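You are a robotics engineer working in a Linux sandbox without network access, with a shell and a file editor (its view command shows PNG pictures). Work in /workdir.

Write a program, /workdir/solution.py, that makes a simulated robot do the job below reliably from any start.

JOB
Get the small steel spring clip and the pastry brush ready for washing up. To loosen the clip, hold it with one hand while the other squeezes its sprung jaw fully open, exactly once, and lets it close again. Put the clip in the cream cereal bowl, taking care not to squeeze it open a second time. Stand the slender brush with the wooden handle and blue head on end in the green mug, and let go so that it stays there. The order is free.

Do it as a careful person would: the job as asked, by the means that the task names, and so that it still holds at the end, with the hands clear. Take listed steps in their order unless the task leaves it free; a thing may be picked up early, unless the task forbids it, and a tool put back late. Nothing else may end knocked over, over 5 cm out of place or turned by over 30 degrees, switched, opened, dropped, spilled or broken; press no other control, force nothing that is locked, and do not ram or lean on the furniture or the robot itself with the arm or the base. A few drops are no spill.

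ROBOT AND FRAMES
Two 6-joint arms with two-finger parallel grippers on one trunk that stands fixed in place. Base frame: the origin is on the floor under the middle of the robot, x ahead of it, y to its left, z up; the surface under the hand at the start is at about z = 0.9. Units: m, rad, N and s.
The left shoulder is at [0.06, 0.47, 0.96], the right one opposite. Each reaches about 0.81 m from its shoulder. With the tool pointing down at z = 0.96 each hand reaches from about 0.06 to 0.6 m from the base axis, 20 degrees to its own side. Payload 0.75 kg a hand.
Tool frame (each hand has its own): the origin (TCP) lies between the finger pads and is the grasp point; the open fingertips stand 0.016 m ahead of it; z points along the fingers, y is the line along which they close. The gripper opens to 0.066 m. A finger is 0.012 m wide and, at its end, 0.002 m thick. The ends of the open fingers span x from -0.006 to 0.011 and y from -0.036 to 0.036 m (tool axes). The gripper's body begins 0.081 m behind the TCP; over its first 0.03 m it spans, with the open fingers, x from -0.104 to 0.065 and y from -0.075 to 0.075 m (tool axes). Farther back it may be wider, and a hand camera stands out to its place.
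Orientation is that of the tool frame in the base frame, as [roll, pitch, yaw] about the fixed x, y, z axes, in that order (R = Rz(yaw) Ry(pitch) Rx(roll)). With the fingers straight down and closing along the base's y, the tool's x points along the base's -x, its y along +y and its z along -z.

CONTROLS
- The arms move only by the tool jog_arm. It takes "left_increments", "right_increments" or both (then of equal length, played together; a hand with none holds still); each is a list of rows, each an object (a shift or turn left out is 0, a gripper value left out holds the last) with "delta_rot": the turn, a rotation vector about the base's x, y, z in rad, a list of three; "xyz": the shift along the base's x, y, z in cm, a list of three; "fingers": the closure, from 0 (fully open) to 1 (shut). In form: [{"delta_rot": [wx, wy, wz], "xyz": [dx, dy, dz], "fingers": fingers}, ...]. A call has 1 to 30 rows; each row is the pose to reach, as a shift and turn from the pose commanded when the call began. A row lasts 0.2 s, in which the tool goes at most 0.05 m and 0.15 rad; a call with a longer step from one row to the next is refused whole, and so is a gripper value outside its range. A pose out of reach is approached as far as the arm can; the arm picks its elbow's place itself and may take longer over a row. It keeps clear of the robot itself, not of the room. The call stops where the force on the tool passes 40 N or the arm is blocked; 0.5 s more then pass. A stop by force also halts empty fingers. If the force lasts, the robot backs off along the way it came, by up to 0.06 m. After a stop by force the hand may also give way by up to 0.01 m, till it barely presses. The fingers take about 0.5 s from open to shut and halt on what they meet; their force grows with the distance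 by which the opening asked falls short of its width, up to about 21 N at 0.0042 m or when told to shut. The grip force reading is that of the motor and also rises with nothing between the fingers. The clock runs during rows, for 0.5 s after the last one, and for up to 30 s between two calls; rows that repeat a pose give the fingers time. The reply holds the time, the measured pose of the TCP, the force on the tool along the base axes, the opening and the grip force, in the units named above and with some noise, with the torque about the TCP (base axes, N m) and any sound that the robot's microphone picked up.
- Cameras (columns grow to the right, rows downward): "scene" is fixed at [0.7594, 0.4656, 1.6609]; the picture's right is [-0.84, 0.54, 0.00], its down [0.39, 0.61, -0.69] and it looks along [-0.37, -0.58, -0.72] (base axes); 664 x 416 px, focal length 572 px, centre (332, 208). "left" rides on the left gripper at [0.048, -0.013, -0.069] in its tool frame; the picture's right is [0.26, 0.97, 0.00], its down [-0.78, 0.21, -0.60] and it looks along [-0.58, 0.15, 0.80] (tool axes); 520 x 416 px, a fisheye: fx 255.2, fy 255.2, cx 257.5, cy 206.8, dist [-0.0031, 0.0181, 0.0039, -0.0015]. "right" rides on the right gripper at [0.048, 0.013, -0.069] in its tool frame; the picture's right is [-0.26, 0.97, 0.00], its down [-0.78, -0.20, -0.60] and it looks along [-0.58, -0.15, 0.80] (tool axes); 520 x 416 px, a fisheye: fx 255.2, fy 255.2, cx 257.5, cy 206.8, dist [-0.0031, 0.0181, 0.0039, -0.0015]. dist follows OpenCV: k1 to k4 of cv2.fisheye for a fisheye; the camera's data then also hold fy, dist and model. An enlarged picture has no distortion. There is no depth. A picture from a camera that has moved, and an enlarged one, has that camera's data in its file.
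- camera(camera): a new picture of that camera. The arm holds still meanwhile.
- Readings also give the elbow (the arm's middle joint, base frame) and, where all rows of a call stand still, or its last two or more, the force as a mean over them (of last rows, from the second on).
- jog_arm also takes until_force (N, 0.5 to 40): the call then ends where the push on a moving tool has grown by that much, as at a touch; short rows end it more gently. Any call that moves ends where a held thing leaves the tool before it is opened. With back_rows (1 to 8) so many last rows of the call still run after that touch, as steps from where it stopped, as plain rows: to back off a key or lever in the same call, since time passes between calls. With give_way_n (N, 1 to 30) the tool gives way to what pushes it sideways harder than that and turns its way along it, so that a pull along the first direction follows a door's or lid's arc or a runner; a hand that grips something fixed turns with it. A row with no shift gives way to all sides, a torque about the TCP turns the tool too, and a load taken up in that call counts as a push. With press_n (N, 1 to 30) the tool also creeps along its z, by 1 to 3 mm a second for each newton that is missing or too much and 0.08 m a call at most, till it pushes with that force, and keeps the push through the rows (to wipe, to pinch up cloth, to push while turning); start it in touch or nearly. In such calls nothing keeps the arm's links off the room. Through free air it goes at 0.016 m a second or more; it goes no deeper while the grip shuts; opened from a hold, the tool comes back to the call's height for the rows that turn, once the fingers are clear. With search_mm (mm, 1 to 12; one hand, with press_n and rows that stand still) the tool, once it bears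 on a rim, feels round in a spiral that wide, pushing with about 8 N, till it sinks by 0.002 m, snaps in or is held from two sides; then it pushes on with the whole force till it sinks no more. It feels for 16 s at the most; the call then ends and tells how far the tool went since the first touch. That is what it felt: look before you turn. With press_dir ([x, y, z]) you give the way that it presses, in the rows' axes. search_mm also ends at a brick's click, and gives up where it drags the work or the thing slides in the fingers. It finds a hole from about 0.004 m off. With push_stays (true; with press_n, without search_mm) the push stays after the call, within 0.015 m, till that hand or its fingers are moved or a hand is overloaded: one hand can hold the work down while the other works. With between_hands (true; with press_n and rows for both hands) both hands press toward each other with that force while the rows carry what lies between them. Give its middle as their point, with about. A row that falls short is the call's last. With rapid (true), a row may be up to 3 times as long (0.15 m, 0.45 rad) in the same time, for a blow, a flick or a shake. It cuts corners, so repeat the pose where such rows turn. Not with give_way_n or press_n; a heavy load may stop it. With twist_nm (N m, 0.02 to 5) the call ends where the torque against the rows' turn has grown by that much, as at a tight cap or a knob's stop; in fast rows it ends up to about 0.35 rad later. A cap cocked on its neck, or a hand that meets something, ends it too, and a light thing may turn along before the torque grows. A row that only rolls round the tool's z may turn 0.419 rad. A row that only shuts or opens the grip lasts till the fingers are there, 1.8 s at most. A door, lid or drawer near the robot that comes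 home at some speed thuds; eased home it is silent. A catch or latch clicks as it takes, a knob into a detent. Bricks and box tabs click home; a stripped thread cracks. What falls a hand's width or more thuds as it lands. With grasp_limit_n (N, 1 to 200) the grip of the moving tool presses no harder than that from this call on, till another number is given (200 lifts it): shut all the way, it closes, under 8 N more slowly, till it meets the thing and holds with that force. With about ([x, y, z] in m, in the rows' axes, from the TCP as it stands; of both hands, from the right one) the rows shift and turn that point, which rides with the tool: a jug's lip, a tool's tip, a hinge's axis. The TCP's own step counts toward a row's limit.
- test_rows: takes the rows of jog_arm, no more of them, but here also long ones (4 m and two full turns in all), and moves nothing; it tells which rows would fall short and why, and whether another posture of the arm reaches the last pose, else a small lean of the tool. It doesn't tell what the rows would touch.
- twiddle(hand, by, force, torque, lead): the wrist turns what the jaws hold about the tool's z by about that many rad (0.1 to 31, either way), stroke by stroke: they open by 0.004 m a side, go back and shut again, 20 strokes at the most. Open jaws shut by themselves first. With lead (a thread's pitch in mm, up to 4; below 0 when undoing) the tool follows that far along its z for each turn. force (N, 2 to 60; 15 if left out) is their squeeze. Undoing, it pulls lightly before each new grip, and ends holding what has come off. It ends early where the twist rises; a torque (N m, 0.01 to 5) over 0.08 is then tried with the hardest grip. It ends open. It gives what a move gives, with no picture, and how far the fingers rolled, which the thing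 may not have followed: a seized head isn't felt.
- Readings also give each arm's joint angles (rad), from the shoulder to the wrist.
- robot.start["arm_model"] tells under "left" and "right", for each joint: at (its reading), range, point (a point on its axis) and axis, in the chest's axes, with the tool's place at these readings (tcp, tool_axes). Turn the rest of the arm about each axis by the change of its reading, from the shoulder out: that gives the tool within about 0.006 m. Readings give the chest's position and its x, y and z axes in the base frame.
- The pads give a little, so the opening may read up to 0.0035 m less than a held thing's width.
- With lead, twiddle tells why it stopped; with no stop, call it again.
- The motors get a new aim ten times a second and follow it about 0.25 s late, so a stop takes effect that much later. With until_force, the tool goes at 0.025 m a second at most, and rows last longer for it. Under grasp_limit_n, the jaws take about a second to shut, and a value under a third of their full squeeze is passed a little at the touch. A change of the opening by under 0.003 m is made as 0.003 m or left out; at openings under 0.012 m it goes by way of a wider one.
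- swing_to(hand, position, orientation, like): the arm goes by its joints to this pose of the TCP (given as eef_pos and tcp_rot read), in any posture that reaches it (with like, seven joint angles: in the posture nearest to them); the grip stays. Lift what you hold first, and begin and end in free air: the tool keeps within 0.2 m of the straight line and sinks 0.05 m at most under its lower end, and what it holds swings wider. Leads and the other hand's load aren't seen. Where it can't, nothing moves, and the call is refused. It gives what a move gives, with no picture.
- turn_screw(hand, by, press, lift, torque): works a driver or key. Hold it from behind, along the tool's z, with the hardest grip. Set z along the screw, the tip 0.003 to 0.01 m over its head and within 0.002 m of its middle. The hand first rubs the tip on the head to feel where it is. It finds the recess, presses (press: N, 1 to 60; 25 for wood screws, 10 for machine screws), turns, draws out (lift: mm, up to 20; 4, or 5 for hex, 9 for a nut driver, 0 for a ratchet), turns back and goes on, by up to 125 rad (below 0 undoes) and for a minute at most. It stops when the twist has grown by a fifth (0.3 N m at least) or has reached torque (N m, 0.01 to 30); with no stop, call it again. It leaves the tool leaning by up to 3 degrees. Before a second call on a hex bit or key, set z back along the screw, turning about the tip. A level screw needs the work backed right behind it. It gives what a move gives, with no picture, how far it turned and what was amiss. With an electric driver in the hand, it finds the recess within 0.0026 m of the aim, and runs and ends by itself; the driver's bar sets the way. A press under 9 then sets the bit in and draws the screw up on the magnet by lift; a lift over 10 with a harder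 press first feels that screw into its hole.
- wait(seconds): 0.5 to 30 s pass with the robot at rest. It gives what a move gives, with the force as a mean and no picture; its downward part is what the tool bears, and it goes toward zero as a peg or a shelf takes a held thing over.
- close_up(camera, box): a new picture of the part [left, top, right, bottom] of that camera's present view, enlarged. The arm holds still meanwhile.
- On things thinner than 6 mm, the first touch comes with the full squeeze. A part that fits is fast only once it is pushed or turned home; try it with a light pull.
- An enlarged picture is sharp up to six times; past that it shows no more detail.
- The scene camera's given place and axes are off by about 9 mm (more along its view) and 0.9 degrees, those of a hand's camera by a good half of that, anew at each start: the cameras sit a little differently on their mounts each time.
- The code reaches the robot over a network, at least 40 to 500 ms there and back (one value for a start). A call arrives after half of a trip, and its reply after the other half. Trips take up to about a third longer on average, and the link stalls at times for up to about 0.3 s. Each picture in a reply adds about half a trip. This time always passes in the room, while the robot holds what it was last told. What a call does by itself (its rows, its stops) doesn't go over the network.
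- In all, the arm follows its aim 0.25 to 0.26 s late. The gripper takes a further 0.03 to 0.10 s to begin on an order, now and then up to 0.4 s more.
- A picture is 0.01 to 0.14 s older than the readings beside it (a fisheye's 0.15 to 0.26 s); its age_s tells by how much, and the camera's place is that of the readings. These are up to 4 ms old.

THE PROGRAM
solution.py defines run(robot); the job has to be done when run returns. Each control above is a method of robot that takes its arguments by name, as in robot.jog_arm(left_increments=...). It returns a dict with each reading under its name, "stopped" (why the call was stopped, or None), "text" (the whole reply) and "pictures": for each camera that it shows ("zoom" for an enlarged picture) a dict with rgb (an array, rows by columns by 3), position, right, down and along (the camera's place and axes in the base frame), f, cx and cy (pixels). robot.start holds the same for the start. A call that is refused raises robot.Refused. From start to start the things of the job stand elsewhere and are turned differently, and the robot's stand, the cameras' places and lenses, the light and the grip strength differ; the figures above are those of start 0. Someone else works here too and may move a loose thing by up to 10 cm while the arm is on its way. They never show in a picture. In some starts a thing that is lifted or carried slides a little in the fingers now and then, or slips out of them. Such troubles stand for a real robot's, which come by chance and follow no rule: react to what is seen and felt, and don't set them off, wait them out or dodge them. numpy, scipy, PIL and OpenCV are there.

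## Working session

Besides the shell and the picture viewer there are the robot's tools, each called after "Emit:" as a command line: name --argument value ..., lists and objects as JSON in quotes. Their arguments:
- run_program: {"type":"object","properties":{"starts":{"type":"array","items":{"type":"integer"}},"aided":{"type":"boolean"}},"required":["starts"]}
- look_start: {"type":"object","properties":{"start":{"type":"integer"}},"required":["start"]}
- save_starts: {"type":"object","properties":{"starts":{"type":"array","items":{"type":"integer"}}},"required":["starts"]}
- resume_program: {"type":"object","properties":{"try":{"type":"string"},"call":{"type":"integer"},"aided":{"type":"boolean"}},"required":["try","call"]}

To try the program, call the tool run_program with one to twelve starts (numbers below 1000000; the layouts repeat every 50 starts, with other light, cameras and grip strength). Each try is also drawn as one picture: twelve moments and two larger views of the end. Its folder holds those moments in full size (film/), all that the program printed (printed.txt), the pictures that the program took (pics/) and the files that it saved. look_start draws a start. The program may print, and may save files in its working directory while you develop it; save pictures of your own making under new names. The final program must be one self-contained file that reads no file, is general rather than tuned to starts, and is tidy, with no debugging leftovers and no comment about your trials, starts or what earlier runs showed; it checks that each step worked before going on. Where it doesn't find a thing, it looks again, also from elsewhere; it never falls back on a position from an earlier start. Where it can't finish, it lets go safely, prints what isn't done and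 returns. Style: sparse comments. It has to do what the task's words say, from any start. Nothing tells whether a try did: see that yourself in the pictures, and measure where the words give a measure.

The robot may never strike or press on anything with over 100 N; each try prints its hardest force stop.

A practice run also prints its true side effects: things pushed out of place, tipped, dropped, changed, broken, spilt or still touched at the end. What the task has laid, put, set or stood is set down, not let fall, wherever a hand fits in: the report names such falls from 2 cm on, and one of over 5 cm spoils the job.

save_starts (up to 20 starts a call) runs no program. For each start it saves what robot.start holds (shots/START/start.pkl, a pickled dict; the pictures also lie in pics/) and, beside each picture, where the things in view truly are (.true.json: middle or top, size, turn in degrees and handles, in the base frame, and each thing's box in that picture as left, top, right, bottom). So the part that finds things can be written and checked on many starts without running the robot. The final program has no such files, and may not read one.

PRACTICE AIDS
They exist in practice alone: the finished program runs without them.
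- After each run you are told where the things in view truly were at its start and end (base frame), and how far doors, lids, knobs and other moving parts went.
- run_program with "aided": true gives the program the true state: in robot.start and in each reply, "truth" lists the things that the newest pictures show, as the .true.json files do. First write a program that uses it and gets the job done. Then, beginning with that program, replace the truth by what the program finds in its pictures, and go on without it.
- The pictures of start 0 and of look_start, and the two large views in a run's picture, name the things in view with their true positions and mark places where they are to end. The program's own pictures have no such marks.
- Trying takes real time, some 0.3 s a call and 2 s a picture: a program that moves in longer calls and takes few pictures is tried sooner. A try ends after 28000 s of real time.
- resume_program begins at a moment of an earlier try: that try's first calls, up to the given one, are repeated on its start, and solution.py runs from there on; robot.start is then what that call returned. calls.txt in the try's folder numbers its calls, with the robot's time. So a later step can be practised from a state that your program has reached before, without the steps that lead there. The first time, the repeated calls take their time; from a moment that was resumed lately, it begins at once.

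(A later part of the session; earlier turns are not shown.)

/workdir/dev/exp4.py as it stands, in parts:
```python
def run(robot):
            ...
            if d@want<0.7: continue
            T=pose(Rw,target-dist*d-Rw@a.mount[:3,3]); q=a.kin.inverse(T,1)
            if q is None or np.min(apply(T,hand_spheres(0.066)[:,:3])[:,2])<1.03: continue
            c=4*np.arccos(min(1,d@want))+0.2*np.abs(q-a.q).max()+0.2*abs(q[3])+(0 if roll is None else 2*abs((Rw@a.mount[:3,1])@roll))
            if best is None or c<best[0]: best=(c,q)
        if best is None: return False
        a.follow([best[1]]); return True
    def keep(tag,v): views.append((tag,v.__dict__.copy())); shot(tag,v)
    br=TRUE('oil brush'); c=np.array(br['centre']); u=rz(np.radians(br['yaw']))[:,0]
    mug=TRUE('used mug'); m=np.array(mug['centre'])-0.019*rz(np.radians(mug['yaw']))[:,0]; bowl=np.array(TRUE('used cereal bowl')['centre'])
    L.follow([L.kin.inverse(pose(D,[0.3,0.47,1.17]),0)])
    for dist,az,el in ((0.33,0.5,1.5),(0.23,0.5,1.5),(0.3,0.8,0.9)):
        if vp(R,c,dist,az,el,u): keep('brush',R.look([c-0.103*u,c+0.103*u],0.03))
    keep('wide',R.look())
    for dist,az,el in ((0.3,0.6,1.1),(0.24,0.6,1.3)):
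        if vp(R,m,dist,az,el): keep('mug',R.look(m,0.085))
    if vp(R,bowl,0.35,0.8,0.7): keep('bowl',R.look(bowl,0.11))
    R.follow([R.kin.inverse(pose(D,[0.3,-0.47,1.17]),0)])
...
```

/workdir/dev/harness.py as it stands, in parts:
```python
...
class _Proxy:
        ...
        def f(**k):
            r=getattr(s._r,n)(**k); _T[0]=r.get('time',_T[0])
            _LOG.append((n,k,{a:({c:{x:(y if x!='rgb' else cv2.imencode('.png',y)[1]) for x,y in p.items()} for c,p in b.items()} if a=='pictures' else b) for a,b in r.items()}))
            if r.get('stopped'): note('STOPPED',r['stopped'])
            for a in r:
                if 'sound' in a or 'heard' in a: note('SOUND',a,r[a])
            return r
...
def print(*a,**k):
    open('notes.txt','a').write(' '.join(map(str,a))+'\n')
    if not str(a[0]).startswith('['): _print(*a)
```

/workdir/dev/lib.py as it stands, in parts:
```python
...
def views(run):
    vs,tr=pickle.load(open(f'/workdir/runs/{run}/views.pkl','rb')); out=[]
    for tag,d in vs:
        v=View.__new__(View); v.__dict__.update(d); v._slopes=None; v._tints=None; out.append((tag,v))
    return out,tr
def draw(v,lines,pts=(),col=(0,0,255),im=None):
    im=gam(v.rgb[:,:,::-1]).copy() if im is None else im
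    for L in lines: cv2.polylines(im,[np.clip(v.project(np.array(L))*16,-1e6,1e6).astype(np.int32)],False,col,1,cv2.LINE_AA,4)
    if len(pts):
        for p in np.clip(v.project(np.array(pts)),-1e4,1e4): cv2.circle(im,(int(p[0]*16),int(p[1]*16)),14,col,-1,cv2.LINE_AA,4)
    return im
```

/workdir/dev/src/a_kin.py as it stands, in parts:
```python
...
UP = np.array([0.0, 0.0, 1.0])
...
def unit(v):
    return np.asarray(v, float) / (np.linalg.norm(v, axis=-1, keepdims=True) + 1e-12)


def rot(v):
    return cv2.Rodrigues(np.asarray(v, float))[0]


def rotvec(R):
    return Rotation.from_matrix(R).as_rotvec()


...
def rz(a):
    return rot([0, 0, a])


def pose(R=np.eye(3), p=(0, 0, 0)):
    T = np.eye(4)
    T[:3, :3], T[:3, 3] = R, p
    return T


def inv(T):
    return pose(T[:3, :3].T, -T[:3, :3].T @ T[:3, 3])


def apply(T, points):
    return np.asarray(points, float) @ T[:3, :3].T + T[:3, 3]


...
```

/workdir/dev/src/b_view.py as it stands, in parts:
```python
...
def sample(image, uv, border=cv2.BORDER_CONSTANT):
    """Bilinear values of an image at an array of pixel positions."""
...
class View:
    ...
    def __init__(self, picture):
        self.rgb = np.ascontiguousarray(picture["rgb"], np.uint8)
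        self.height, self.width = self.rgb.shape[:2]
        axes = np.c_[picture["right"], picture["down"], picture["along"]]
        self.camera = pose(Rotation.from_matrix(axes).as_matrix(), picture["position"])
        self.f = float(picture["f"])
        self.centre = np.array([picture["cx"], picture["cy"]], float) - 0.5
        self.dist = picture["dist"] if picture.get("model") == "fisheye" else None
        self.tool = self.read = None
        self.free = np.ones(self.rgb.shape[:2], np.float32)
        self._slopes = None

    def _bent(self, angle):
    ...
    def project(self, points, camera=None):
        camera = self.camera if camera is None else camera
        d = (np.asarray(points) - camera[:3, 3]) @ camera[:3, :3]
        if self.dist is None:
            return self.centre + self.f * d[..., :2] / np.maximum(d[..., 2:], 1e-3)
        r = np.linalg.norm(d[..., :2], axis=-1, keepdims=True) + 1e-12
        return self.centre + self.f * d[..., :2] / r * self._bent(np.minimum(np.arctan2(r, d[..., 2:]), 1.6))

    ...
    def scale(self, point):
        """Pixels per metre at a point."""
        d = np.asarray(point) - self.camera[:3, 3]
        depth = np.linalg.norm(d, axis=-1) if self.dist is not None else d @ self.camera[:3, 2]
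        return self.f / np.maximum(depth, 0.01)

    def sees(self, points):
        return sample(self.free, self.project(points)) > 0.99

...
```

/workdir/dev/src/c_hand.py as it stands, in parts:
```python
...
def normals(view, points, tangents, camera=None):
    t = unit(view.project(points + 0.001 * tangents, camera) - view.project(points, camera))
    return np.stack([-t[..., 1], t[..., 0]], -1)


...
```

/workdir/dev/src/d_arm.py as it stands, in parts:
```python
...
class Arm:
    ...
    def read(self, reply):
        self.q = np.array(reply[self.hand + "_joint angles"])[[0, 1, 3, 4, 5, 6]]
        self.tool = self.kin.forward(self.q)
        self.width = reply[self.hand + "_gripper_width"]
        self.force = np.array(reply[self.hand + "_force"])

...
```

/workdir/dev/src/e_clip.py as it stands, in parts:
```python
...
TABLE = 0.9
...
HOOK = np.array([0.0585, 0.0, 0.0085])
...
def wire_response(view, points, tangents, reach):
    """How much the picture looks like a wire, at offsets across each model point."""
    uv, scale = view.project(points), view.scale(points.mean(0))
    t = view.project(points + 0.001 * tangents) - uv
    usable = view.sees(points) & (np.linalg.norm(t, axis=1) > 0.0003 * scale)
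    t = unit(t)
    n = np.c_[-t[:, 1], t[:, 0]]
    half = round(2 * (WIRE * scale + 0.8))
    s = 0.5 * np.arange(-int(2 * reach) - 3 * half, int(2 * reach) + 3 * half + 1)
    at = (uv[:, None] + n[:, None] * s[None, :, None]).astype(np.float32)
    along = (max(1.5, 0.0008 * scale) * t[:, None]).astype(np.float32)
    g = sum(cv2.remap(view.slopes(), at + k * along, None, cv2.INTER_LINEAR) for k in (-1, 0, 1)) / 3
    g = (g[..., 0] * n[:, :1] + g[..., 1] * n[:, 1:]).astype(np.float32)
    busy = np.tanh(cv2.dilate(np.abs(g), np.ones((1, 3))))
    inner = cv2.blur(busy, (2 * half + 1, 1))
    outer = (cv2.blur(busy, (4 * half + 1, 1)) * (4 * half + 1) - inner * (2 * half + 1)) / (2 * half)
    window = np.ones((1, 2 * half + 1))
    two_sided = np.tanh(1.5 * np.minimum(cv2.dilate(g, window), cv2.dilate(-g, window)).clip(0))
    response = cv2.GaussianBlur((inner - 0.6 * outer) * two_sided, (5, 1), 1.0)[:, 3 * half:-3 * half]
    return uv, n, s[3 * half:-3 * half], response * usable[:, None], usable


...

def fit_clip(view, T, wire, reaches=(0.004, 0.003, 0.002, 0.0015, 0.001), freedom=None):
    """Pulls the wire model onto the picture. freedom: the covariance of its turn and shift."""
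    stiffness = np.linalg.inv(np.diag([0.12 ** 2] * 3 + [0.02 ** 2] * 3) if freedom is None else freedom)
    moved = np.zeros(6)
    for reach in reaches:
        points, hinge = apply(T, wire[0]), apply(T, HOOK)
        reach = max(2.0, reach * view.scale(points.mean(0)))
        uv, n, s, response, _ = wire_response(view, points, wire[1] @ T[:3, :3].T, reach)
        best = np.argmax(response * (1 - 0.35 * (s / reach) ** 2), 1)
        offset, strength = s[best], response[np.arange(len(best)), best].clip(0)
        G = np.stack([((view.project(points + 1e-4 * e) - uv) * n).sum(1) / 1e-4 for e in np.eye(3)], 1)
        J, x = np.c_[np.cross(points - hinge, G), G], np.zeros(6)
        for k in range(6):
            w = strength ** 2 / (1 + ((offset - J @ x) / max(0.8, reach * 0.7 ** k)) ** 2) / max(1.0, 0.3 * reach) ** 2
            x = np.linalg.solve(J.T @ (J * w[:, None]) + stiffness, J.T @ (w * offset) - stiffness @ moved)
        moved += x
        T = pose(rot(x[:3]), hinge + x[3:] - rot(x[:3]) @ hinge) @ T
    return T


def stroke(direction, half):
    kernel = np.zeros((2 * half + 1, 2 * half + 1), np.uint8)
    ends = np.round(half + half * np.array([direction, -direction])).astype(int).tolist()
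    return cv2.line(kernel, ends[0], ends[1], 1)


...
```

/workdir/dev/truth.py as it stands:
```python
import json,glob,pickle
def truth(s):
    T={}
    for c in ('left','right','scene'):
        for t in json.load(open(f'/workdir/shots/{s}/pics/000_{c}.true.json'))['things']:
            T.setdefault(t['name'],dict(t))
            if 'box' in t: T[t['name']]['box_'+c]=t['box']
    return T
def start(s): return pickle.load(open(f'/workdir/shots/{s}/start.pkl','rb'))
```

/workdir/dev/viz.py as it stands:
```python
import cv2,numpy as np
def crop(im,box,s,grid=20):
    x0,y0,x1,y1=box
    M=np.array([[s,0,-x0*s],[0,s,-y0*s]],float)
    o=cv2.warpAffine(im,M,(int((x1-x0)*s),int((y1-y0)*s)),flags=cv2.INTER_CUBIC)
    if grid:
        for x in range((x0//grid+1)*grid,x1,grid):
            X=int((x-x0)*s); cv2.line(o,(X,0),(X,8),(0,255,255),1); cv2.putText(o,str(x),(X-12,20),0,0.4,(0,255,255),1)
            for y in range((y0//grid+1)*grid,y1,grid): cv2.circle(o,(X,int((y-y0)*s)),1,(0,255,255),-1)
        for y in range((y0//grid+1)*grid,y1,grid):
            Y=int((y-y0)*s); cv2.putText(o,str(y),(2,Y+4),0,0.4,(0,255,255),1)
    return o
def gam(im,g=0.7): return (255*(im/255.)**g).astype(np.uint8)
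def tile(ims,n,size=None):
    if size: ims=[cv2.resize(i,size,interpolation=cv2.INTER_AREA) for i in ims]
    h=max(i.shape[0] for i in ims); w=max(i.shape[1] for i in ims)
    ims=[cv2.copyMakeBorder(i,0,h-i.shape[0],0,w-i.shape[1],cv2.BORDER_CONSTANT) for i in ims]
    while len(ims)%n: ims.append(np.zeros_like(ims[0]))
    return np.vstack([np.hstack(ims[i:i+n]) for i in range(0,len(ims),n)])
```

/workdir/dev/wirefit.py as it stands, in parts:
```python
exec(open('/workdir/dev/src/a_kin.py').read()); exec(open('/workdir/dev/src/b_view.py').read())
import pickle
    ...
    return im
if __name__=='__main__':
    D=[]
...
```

View /workdir/dev/v.png

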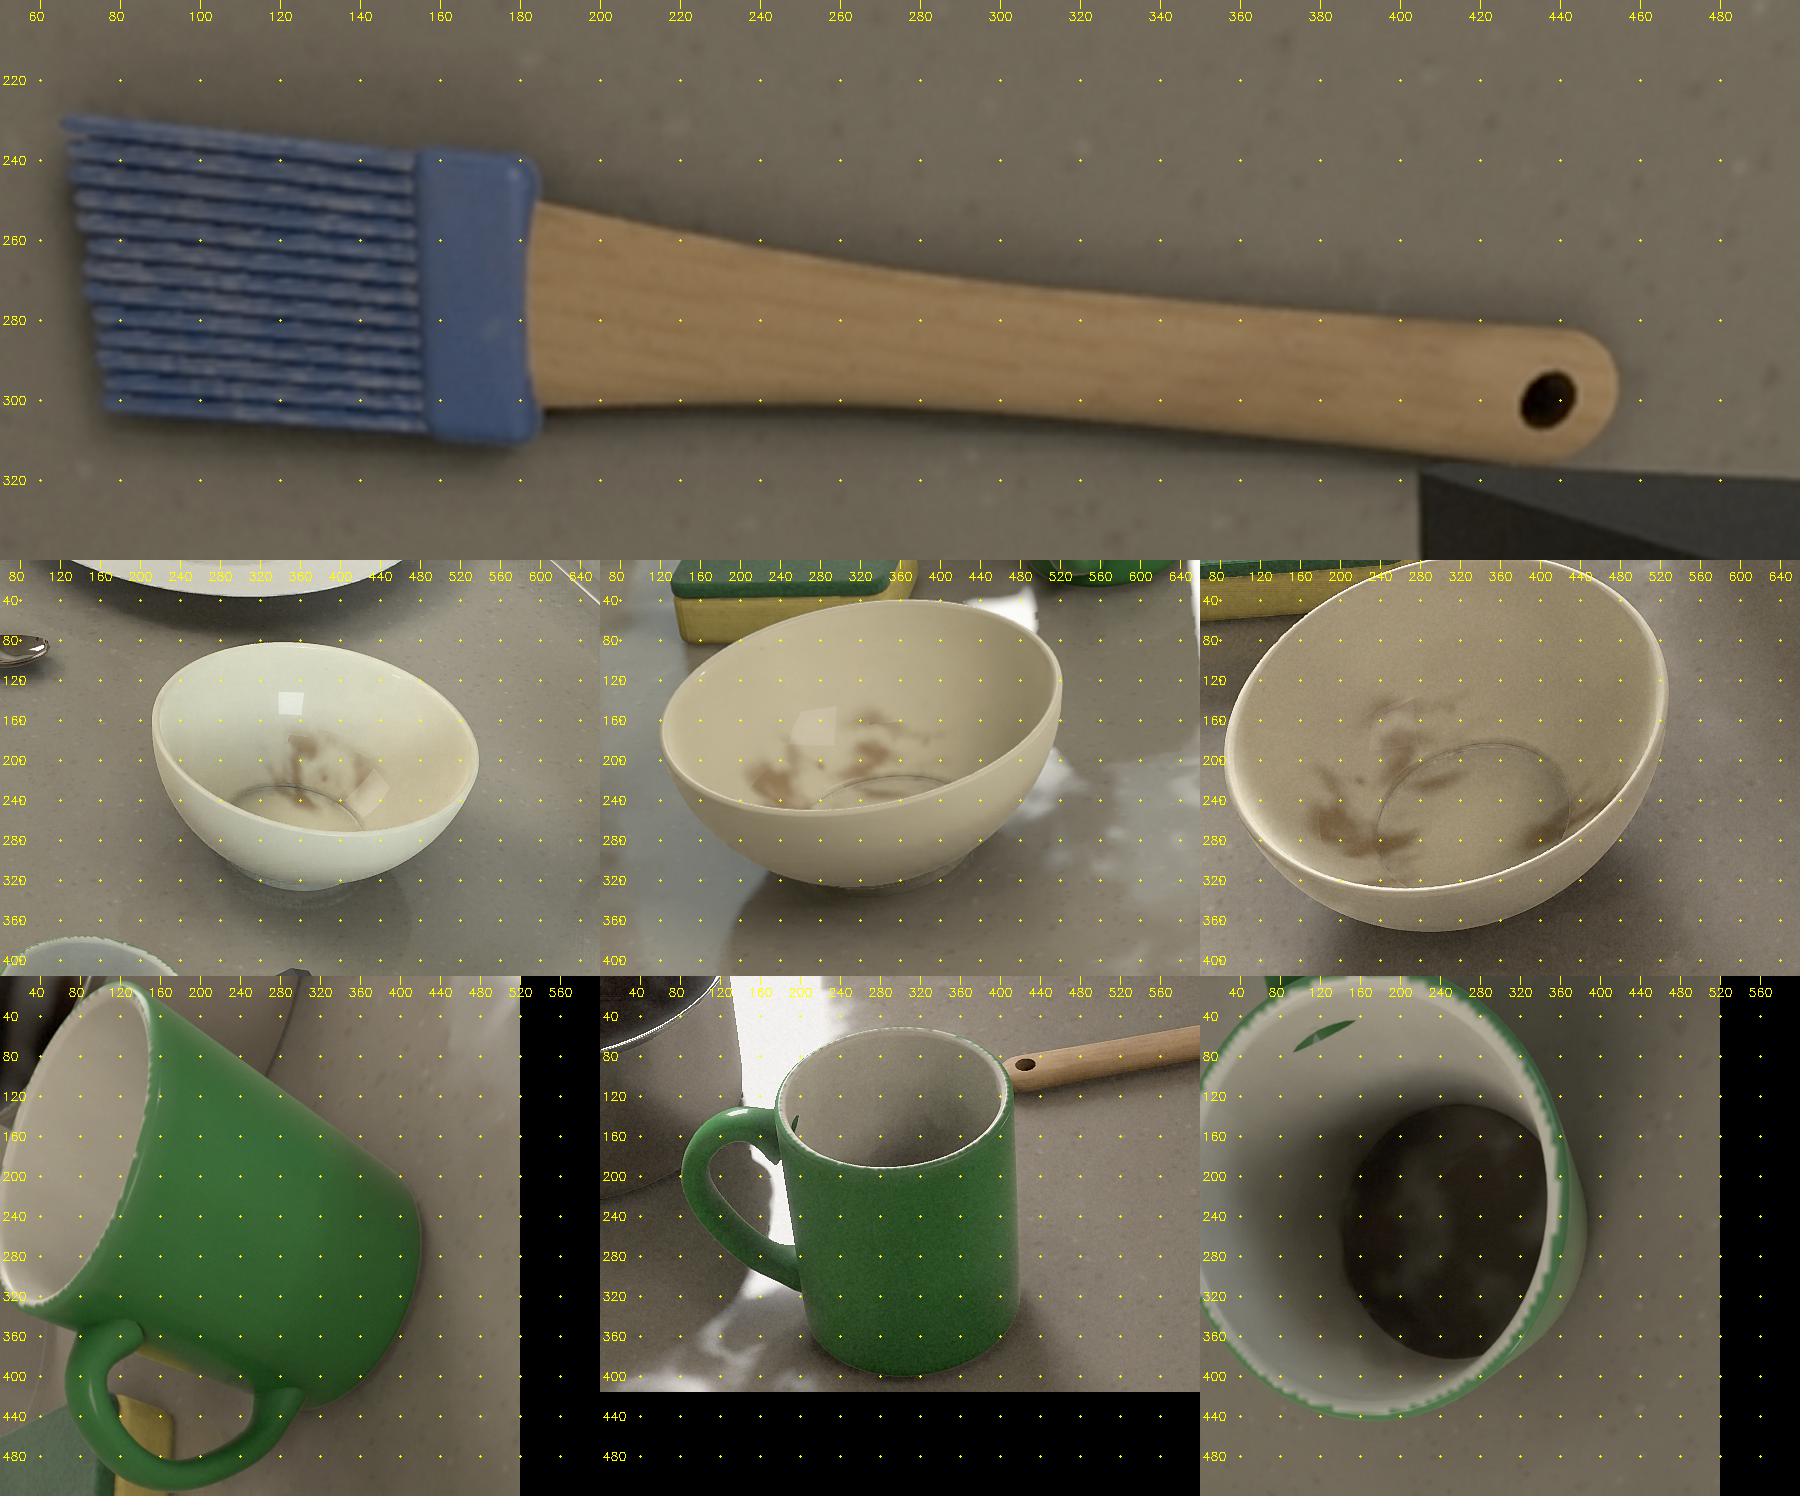

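```bash
cd /workdir/dev; python - <<'E'
s=open('src/b_view.py').read()
s=s.replace('''        self.tool = self.read = None
''','''        self.tool = None
''').replace("        self._slopes = None\n","        self._slopes = self._tints = None\n")
s+='''
    def tints(self):
        """How cream, green, blue and wooden each pixel is; differences hardly depend on the colour cast."""
        if self._tints is None:
            logs = np.log(cv2.GaussianBlur(self.rgb.astype(np.float32), (0, 0), 0.7) + 10)
            mix = np.float32([[0.6, 0.8, -0.5], [-1.2, 1.5, -0.3], [-0.7, 0, 0.7], [1.2, -0.2, -1.0]])
            self._tints = logs @ mix.T / np.float32(0.2)
        return self._tints


def settle(view, T, match, pivot, reaches, freedom):
    """Pulls a model onto the picture; freedom is the covariance of its turn about the pivot and its shift."""
    stiffness, moved = np.linalg.inv(freedom), np.zeros(6)
    for reach in reaches:
        hinge = apply(T, pivot)
        reach = max(2.0, reach * view.scale(hinge))
        points, n, s, response = match(T, reach)
        best = np.argmax(response * (1 - 0.35 * (s / reach) ** 2), 1)
        offset, strength, uv = s[best], response[np.arange(len(best)), best].clip(0, 1), view.project(points)
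        G = np.stack([((view.project(points + 1e-4 * e) - uv) * n).sum(1) / 1e-4 for e in np.eye(3)], 1)
        J, x = np.c_[np.cross(points - hinge, G), G], np.zeros(6)
        for k in range(6):
            w = strength ** 2 / (1 + ((offset - J @ x) / max(0.8, reach * 0.7 ** k)) ** 2) / max(1.0, 0.3 * reach) ** 2
            x = np.linalg.solve(J.T @ (J * w[:, None]) + stiffness, J.T @ (w * offset) - stiffness @ moved)
        moved += x
        T = pose(rot(x[:3]), hinge + x[3:] - rot(x[:3]) @ hinge) @ T
    return T


def leeway(tilt, spin, shift):
    return np.diag([tilt, tilt, spin, shift, shift, shift]) ** 2
'''
open('src/b_view.py','w').write(s)
s=open('src/e_clip.py').read()
a=s.index('def fit_clip'); b=s.index('def stroke')
s=s[:a]+'''def fit_clip(view, T, wire, tilt=0.12):
    def match(T, reach):
        points = apply(T, wire[0])
        return (points,) + wire_response(view, points, wire[1] @ T[:3, :3].T, reach)[:3]

    return settle(view, T, match, HOOK, (0.004, 0.003, 0.002, 0.0015, 0.001), leeway(tilt, 0.12, 0.02))


'''+s[b:]
s=s.replace("    return uv, n, s[3 * half","    return n, s[3 * half")
open('src/e_clip.py','w').write(s)
E
cat > src/f_solid.py <<'E'


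# ------------------------------------------- seeing the bowl, the mug and the brush
# A vessel's frame stands under its middle. The brush's lies at the bristles' end, x pointing out, y across.

CREAM, GREEN, BLUE, WOOD = range(4)
BOWL = np.array([[33, 0], [33, 5], [46, 12], [57, 23], [66, 36], [72, 51], [75, 66.5]]) / 1000  # radius, height
MUG = np.array([[34, 0], [37.5, 3], [38.5, 8], [39, 94]]) / 1000
BRUSH = np.array([[-206, 2, 3], [-203, 6.2, 3.5], [-197, 8.5, 3.7], [-150, 8, 3.7], [-115, 8, 3.7], [-90, 9.5, 3.7],
                  [-61, 12.5, 3.7], [-60, 17.5, 5.5], [0, 17.5, 4.5]]) / 1000  # place, half width, half thickness


def ring(radius, height, angles):
    return np.c_[radius * np.cos(angles), radius * np.sin(angles), np.full(len(angles), height)]


def silhouette(profile, eye, count):
    """Evenly spread points of a convex vessel's outline, and their outward normals."""
    cloud = np.concatenate([ring(r, z, np.arange(72) * np.pi / 36) for r, z in profile])
    along = unit(cloud.mean(0) - eye)
    across = unit(np.cross(along, [1.0, 0.01, 0.0]))
    flat = (cloud - eye) @ np.c_[across, np.cross(along, across)] / ((cloud - eye) @ along)[:, None]
    hull = cv2.convexHull(np.float32(1000 * flat), returnPoints=False)[:, 0]
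    hull = np.r_[hull, hull[0]]
    run = np.r_[0, np.cumsum(np.linalg.norm(np.diff(flat[hull], axis=0), axis=1))]
    at = np.arange(count) * run[-1] / count
    points = np.stack([np.interp(at, run, c) for c in cloud[hull].T], 1)
    out = unit(np.cross(np.roll(points, 1, 0) - np.roll(points, -1, 0), points - eye))
    return points, out * np.sign(np.sum(out * (points - cloud.mean(0))))


def bowl_outline(eye):
    return silhouette(BOWL, eye, 72) + (np.full(72, CREAM),)


def mug_outline(eye):
    points, out = silhouette(MUG, eye, 64)
    side = points[:, 2] < MUG[-1, 1] - 0.003
    lip = ring(0.0375, 0.095, np.arctan2(eye[1], eye[0]) + np.linspace(-1.25, 1.25, 22))
    inward = unit(np.cross(np.cross(UP, lip), lip - eye))
    return np.r_[points[side], lip], np.r_[out[side], inward], np.full(side.sum() + len(lip), GREEN)


def brush_outline(eye):
    x = np.tile(np.r_[np.arange(-0.196, -0.064, 0.006), np.arange(-0.054, 0, 0.007)], 2)
    axis = x[:, None] * [1.0, 0, 0]
    out = unit(np.cross([1.0, 0, 0], eye - axis)) * np.repeat([1, -1], len(x) // 2)[:, None]
    half = np.stack([0 * x] + [np.interp(x, BRUSH[:, 0], BRUSH[:, k]) for k in (1, 2)], 1)
    points = axis + np.tanh(6 * out) * (half - 0.003).clip(0) + 0.003 * out
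    face = 0.004 * np.sign(eye[2])
    ends = [[-0.001, y, 0] for y in (-0.012, -0.004, 0.004, 0.012)] + [[-0.0595, y, face] for y in (-0.008, 0, 0.008)]
    cap = ring(1.0, 0.0, np.pi + np.linspace(-0.8, 0.8, 5) * abs(unit(eye)[2]))
    points = np.r_[points, ends, [-0.1975, 0, 0] + 0.0085 * cap]
    out = np.r_[out, [[1.0, 0, 0]] * 4, [[-1.0, 0, 0]] * 3, cap]
    return points, out, np.where(points[:, 0] > -0.061, BLUE, WOOD)


class Solid:
    """A thing known by its outline, inside which a tint is stronger than outside."""

    def __init__(self, name, outline, tint, anchor, size, bounds, rest=0.0, spins=1):
        self.name, self.outline, self.tint, self.anchor, self.size = name, outline, tint, np.array(anchor), size
        self.bounds, self.rest = np.array(bounds), rest
        self.turns = [rz(2 * np.pi * k / spins) for k in range(spins)]

    def edges(self, view, T, reach):
        points, out, tints = self.outline(apply(inv(T), view.camera[:3, 3]))
        points, out = apply(T, points), out @ T[:3, :3].T
        uv, n = view.project(points), normals(view, points, unit(np.cross(out, points - view.camera[:3, 3])))
        s = np.arange(-int(2 * reach) - 4, int(2 * reach) + 5) / 2
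        values = sample(view.tints(), uv[:, None] + n[:, None] * s[None, :, None], cv2.BORDER_REPLICATE)
        values = values[np.arange(len(uv)), :, tints]
        step = sum(values[:, 4 - k:len(s) - 4 - k] - values[:, 4 + k:len(s) - 4 + k] for k in (2, 3, 4)) / 3
        return points, n, s[4:-4], step * view.sees(points)[:, None], tints

    def fit(self, view, T, tilt=0.03):
        """The pose pulled onto the picture, and the share of the outline that agrees."""
        T = settle(view, T, lambda T, reach: self.edges(view, T, reach)[:4], self.bounds.mean(0),
                   (0.008, 0.005, 0.003, 0.002, 0.0015), leeway(tilt, 0.15, 0.03))
        points, _, s, step, tints = self.edges(view, T, 5)
        close = np.abs(s[np.argmax(step, 1)]) <= 1 + 0.0004 * view.scale(points)
        agree, seen = np.tanh(2 * step.max(1).clip(0)) * close, view.sees(points)
        shares = [agree[tints == k].sum() / np.sum(0.3 + 0.7 * seen[tints == k]) for k in np.unique(tints)]
        return T, min(shares)

    def search(self, view, turns, place, shift, deep, tilt=0.03):
        """The best match among these orientations with the anchor near a place."""
        ray = unit(place - view.camera[:3, 3])
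        a, across = unit(np.cross(ray, view.camera[:3, 0])), np.arange(-shift, shift + 1e-6, 0.005)
        offsets = np.stack(np.meshgrid(across, across, [-deep, 0, deep]), -1).reshape(-1, 3)
        places, best = place + offsets @ np.array([a, np.cross(ray, a), ray]), (-9, None)
        for R in turns:
            points, out, tints = self.outline((view.camera[:3, 3] - place) @ R + self.anchor)
            uv = [view.project(places[:, None] + (points + d * out - self.anchor) @ R.T) for d in (-0.004, 0.005)]
            step = np.subtract(*[sample(view.tints(), u)[:, np.arange(len(tints)), tints] for u in uv])
            scores = (np.tanh(step) * sample(view.free, uv[0]) * sample(view.free, uv[1])).mean(1)
            if scores.max() > best[0]:
                best = scores.max(), pose(R, places[np.argmax(scores)] - R @ self.anchor)
        return self.fit(view, best[1], tilt)

    def find(self, view):
        """The thing at rest on the counter, anywhere in the picture: pose, score."""
        grid = np.mgrid[0.12:0.9:0.005, -0.75:0.75:0.005]
        grid = np.dstack([*grid, np.full(grid[0].shape, TABLE + self.rest + self.anchor[2])])
        uv = view.project(grid)
        seen, tint = sample(view.free, uv), sample(view.tints(), uv)[..., self.tint]
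        fine, wide = (cv2.GaussianBlur(tint * seen, (0, 0), k) / (cv2.GaussianBlur(seen, (0, 0), k) + 1e-4)
                      for k in (60 * self.size, 200 * self.size))
        blobs = (fine - wide) * (seen > 0.5)
        peaks = np.argwhere((blobs == ndimage.maximum_filter(blobs, int(120 * self.size))) & (blobs > 0.15))
        peaks = sorted(map(tuple, peaks), key=lambda at: -blobs[at])[:8 if self.tint == CREAM else 3]
        found = [self.search(view, self.turns, grid[at], 0.3 * self.size, 0.025) for at in peaks]
        found = [(T, score) for T, score in found if abs(T[2, 3] - TABLE) < 0.07]
        return max(found + [(None, 0.0)], key=lambda f: f[1])


def box(low, high):
    return np.stack(np.meshgrid(*zip(low, high)), -1).reshape(-1, 3)


SOLIDS = {solid.name: solid for solid in (
    Solid("bowl", bowl_outline, CREAM, [0, 0, 0.05], 0.13, box([-0.065, -0.065, 0.02], [0.065, 0.065, 0.068])),
    Solid("mug", mug_outline, GREEN, [0, 0, 0.035], 0.1, box([-0.035, -0.035, 0], [0.035, 0.035, 0.095])),
    Solid("brush", brush_outline, BLUE, [-0.03, 0, 0], 0.035, box([-0.206, -0.015, 0], [0, 0.015, 0]), 0.0055, 120))}
E
cat > evs.py <<'E'
from lib import *
def tposes(tr):
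    o={}
    if tr.get('used cereal bowl'): o['bowl']=pose(p=[*tr['used cereal bowl']['centre'][:2],0.9])
    if tr.get('used mug'): m=tr['used mug']; c=np.array(m['centre'])-0.018*rz(np.radians(m['yaw']))[:,0]; o['mug']=pose(p=[c[0],c[1],0.9])
    if tr.get('oil brush'): b=tr['oil brush']; R=rz(np.radians(b['yaw'])); o['brush']=pose(R,b['centre']+0.103*R[:,0])
    return o
def show(v,name,T,sc,txt=''):
    im=draw(v,[],[] if T is None else apply(T,SOLIDS[name].outline(apply(inv(T),v.camera[:3,3]))[0])); cv2.putText(im,'%s %.2f %s'%(name,sc,txt),(5,25),0,0.8,(0,255,255),2); return im
if __name__=='__main__':
    name=sys.argv[1]; ims=[]
    for s in (1,3,10,14,21):
        V,tr=views(f'008_start{s}'); P=tposes(tr)
        for tag,v in V:
            if name in tag or tag=='wide':
                t0=time.time(); T,sc=SOLIDS[name].find(v); c=SOLIDS[name].bounds.mean(0)
                print(s,tag,'%.2f'%sc,None if T is None else (1e3*(apply(T,c)-apply(P[name],c)),np.degrees(rotvec(T[:3,:3]@P[name][:3,:3].T))),'%.1fs'%(time.time()-t0))
                ims.append(show(v,name,T,sc,str(s)))
    cv2.imwrite('v.png',tile([cv2.resize(i[:,max(0,i.shape[1]//2-260):][:,:520],None,fx=0.62,fy=0.62,interpolation=cv2.INTER_AREA) for i in ims],6))
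E
python evs.py bowl
```

```text
1 wide 0.53 (array([237.61, 717.7 ,  27.38]), array([-0.64,  0.29, -0.51])) 0.3s
1 bowl 0.94 (array([-3.44, -2.7 , 19.95]), array([ 1.21, -1.11, -3.99])) 0.0s
1 sbowl 0.90 (array([  3.31, -14.2 ,   6.4 ]), array([ 0.55, -0.16,  1.74])) 0.0s
1 bowl 1.00 (array([-4.39, -0.75,  4.34]), array([-3.76,  3.33, -0.22])) 0.0s
1 wide 1.00 (array([-4.17, -0.98,  4.75]), array([-3.12,  2.75,  0.61])) 0.2s
3 wide 0.63 (array([-21.12,  -1.1 ,  17.01]), array([-1.63, -1.81, -1.55])) 0.3s
3 bowl 0.18 (array([145.91, 289.06,   2.79]), array([-0.28,  0.39,  0.02])) 0.1s
3 sbowl 1.00 (array([13.4 , -7.16, -0.97]), array([-1.3 , -1.29,  3.72])) 0.1s
3 bowl 0.08 (array([37.88, 24.86,  7.3 ]), array([-0.16, -0.08, -0.52])) 0.0s
3 wide 0.40 (array([-111.1 , -553.24,    1.27]), array([ 0.57, -1.36, -0.38])) 0.3s
10 wide 0.39 (array([ 32.74, -15.57,   6.02]), array([-0.1 ,  0.66, -0.05])) 0.2s
10 bowl 0.97 (array([-4.54,  9.7 , 11.49]), array([ 0.56, -1.53,  0.49])) 0.0s
10 sbowl 0.87 (array([ 9.01, -3.53, -4.53]), array([-0.39, -0.38,  3.13])) 0.0s
10 bowl 0.16 (array([ 143.05, -130.27,   -3.94]), array([ 0.03,  0.03, -0.02])) 0.1s
10 wide 0.53 (array([ 35.85, 256.54,  20.6 ]), array([-5.32, -2.61, -1.98])) 0.3s
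14 wide 0.46 (array([ 58.6 ,  23.23, -15.06]), array([ 0.22, -0.92, -1.01])) 0.2s
14 bowl 1.00 (array([3.2 , 3.36, 7.86]), array([-0.57, -2.46,  3.46])) 0.0s
14 sbowl 0.59 (array([2.67, 3.17, 8.03]), array([-1.33, -0.77,  3.88])) 0.0s
14 bowl 0.91 (array([-1.21, -5.48, 11.33]), array([-5.53,  2.01, -2.71])) 0.1s
14 wide 1.00 (array([-2.29, -4.31, 12.55]), array([-5.12,  2.17, -1.98])) 0.3s
21 wide 0.30 (array([123.66, 289.04, -16.11]), array([-0.35, -1.89,  0.67])) 0.4s
21 bowl 0.99 (array([-22.12,   5.53, -42.05]), array([-8.15, -2.88, -1.9 ])) 0.1s
21 sbowl 0.13 (array([143.98,   7.53,   8.88]), array([-0.03,  0.02, -0.02])) 0.1s
21 bowl 0.10 (array([50.86, 94.04, -3.57]), array([-0.05, -0.01,  1.55])) 0.0s
21 wide 0.46 (array([131.12, 288.27,  32.24]), array([-3.74,  2.2 , -0.94])) 0.3s
```

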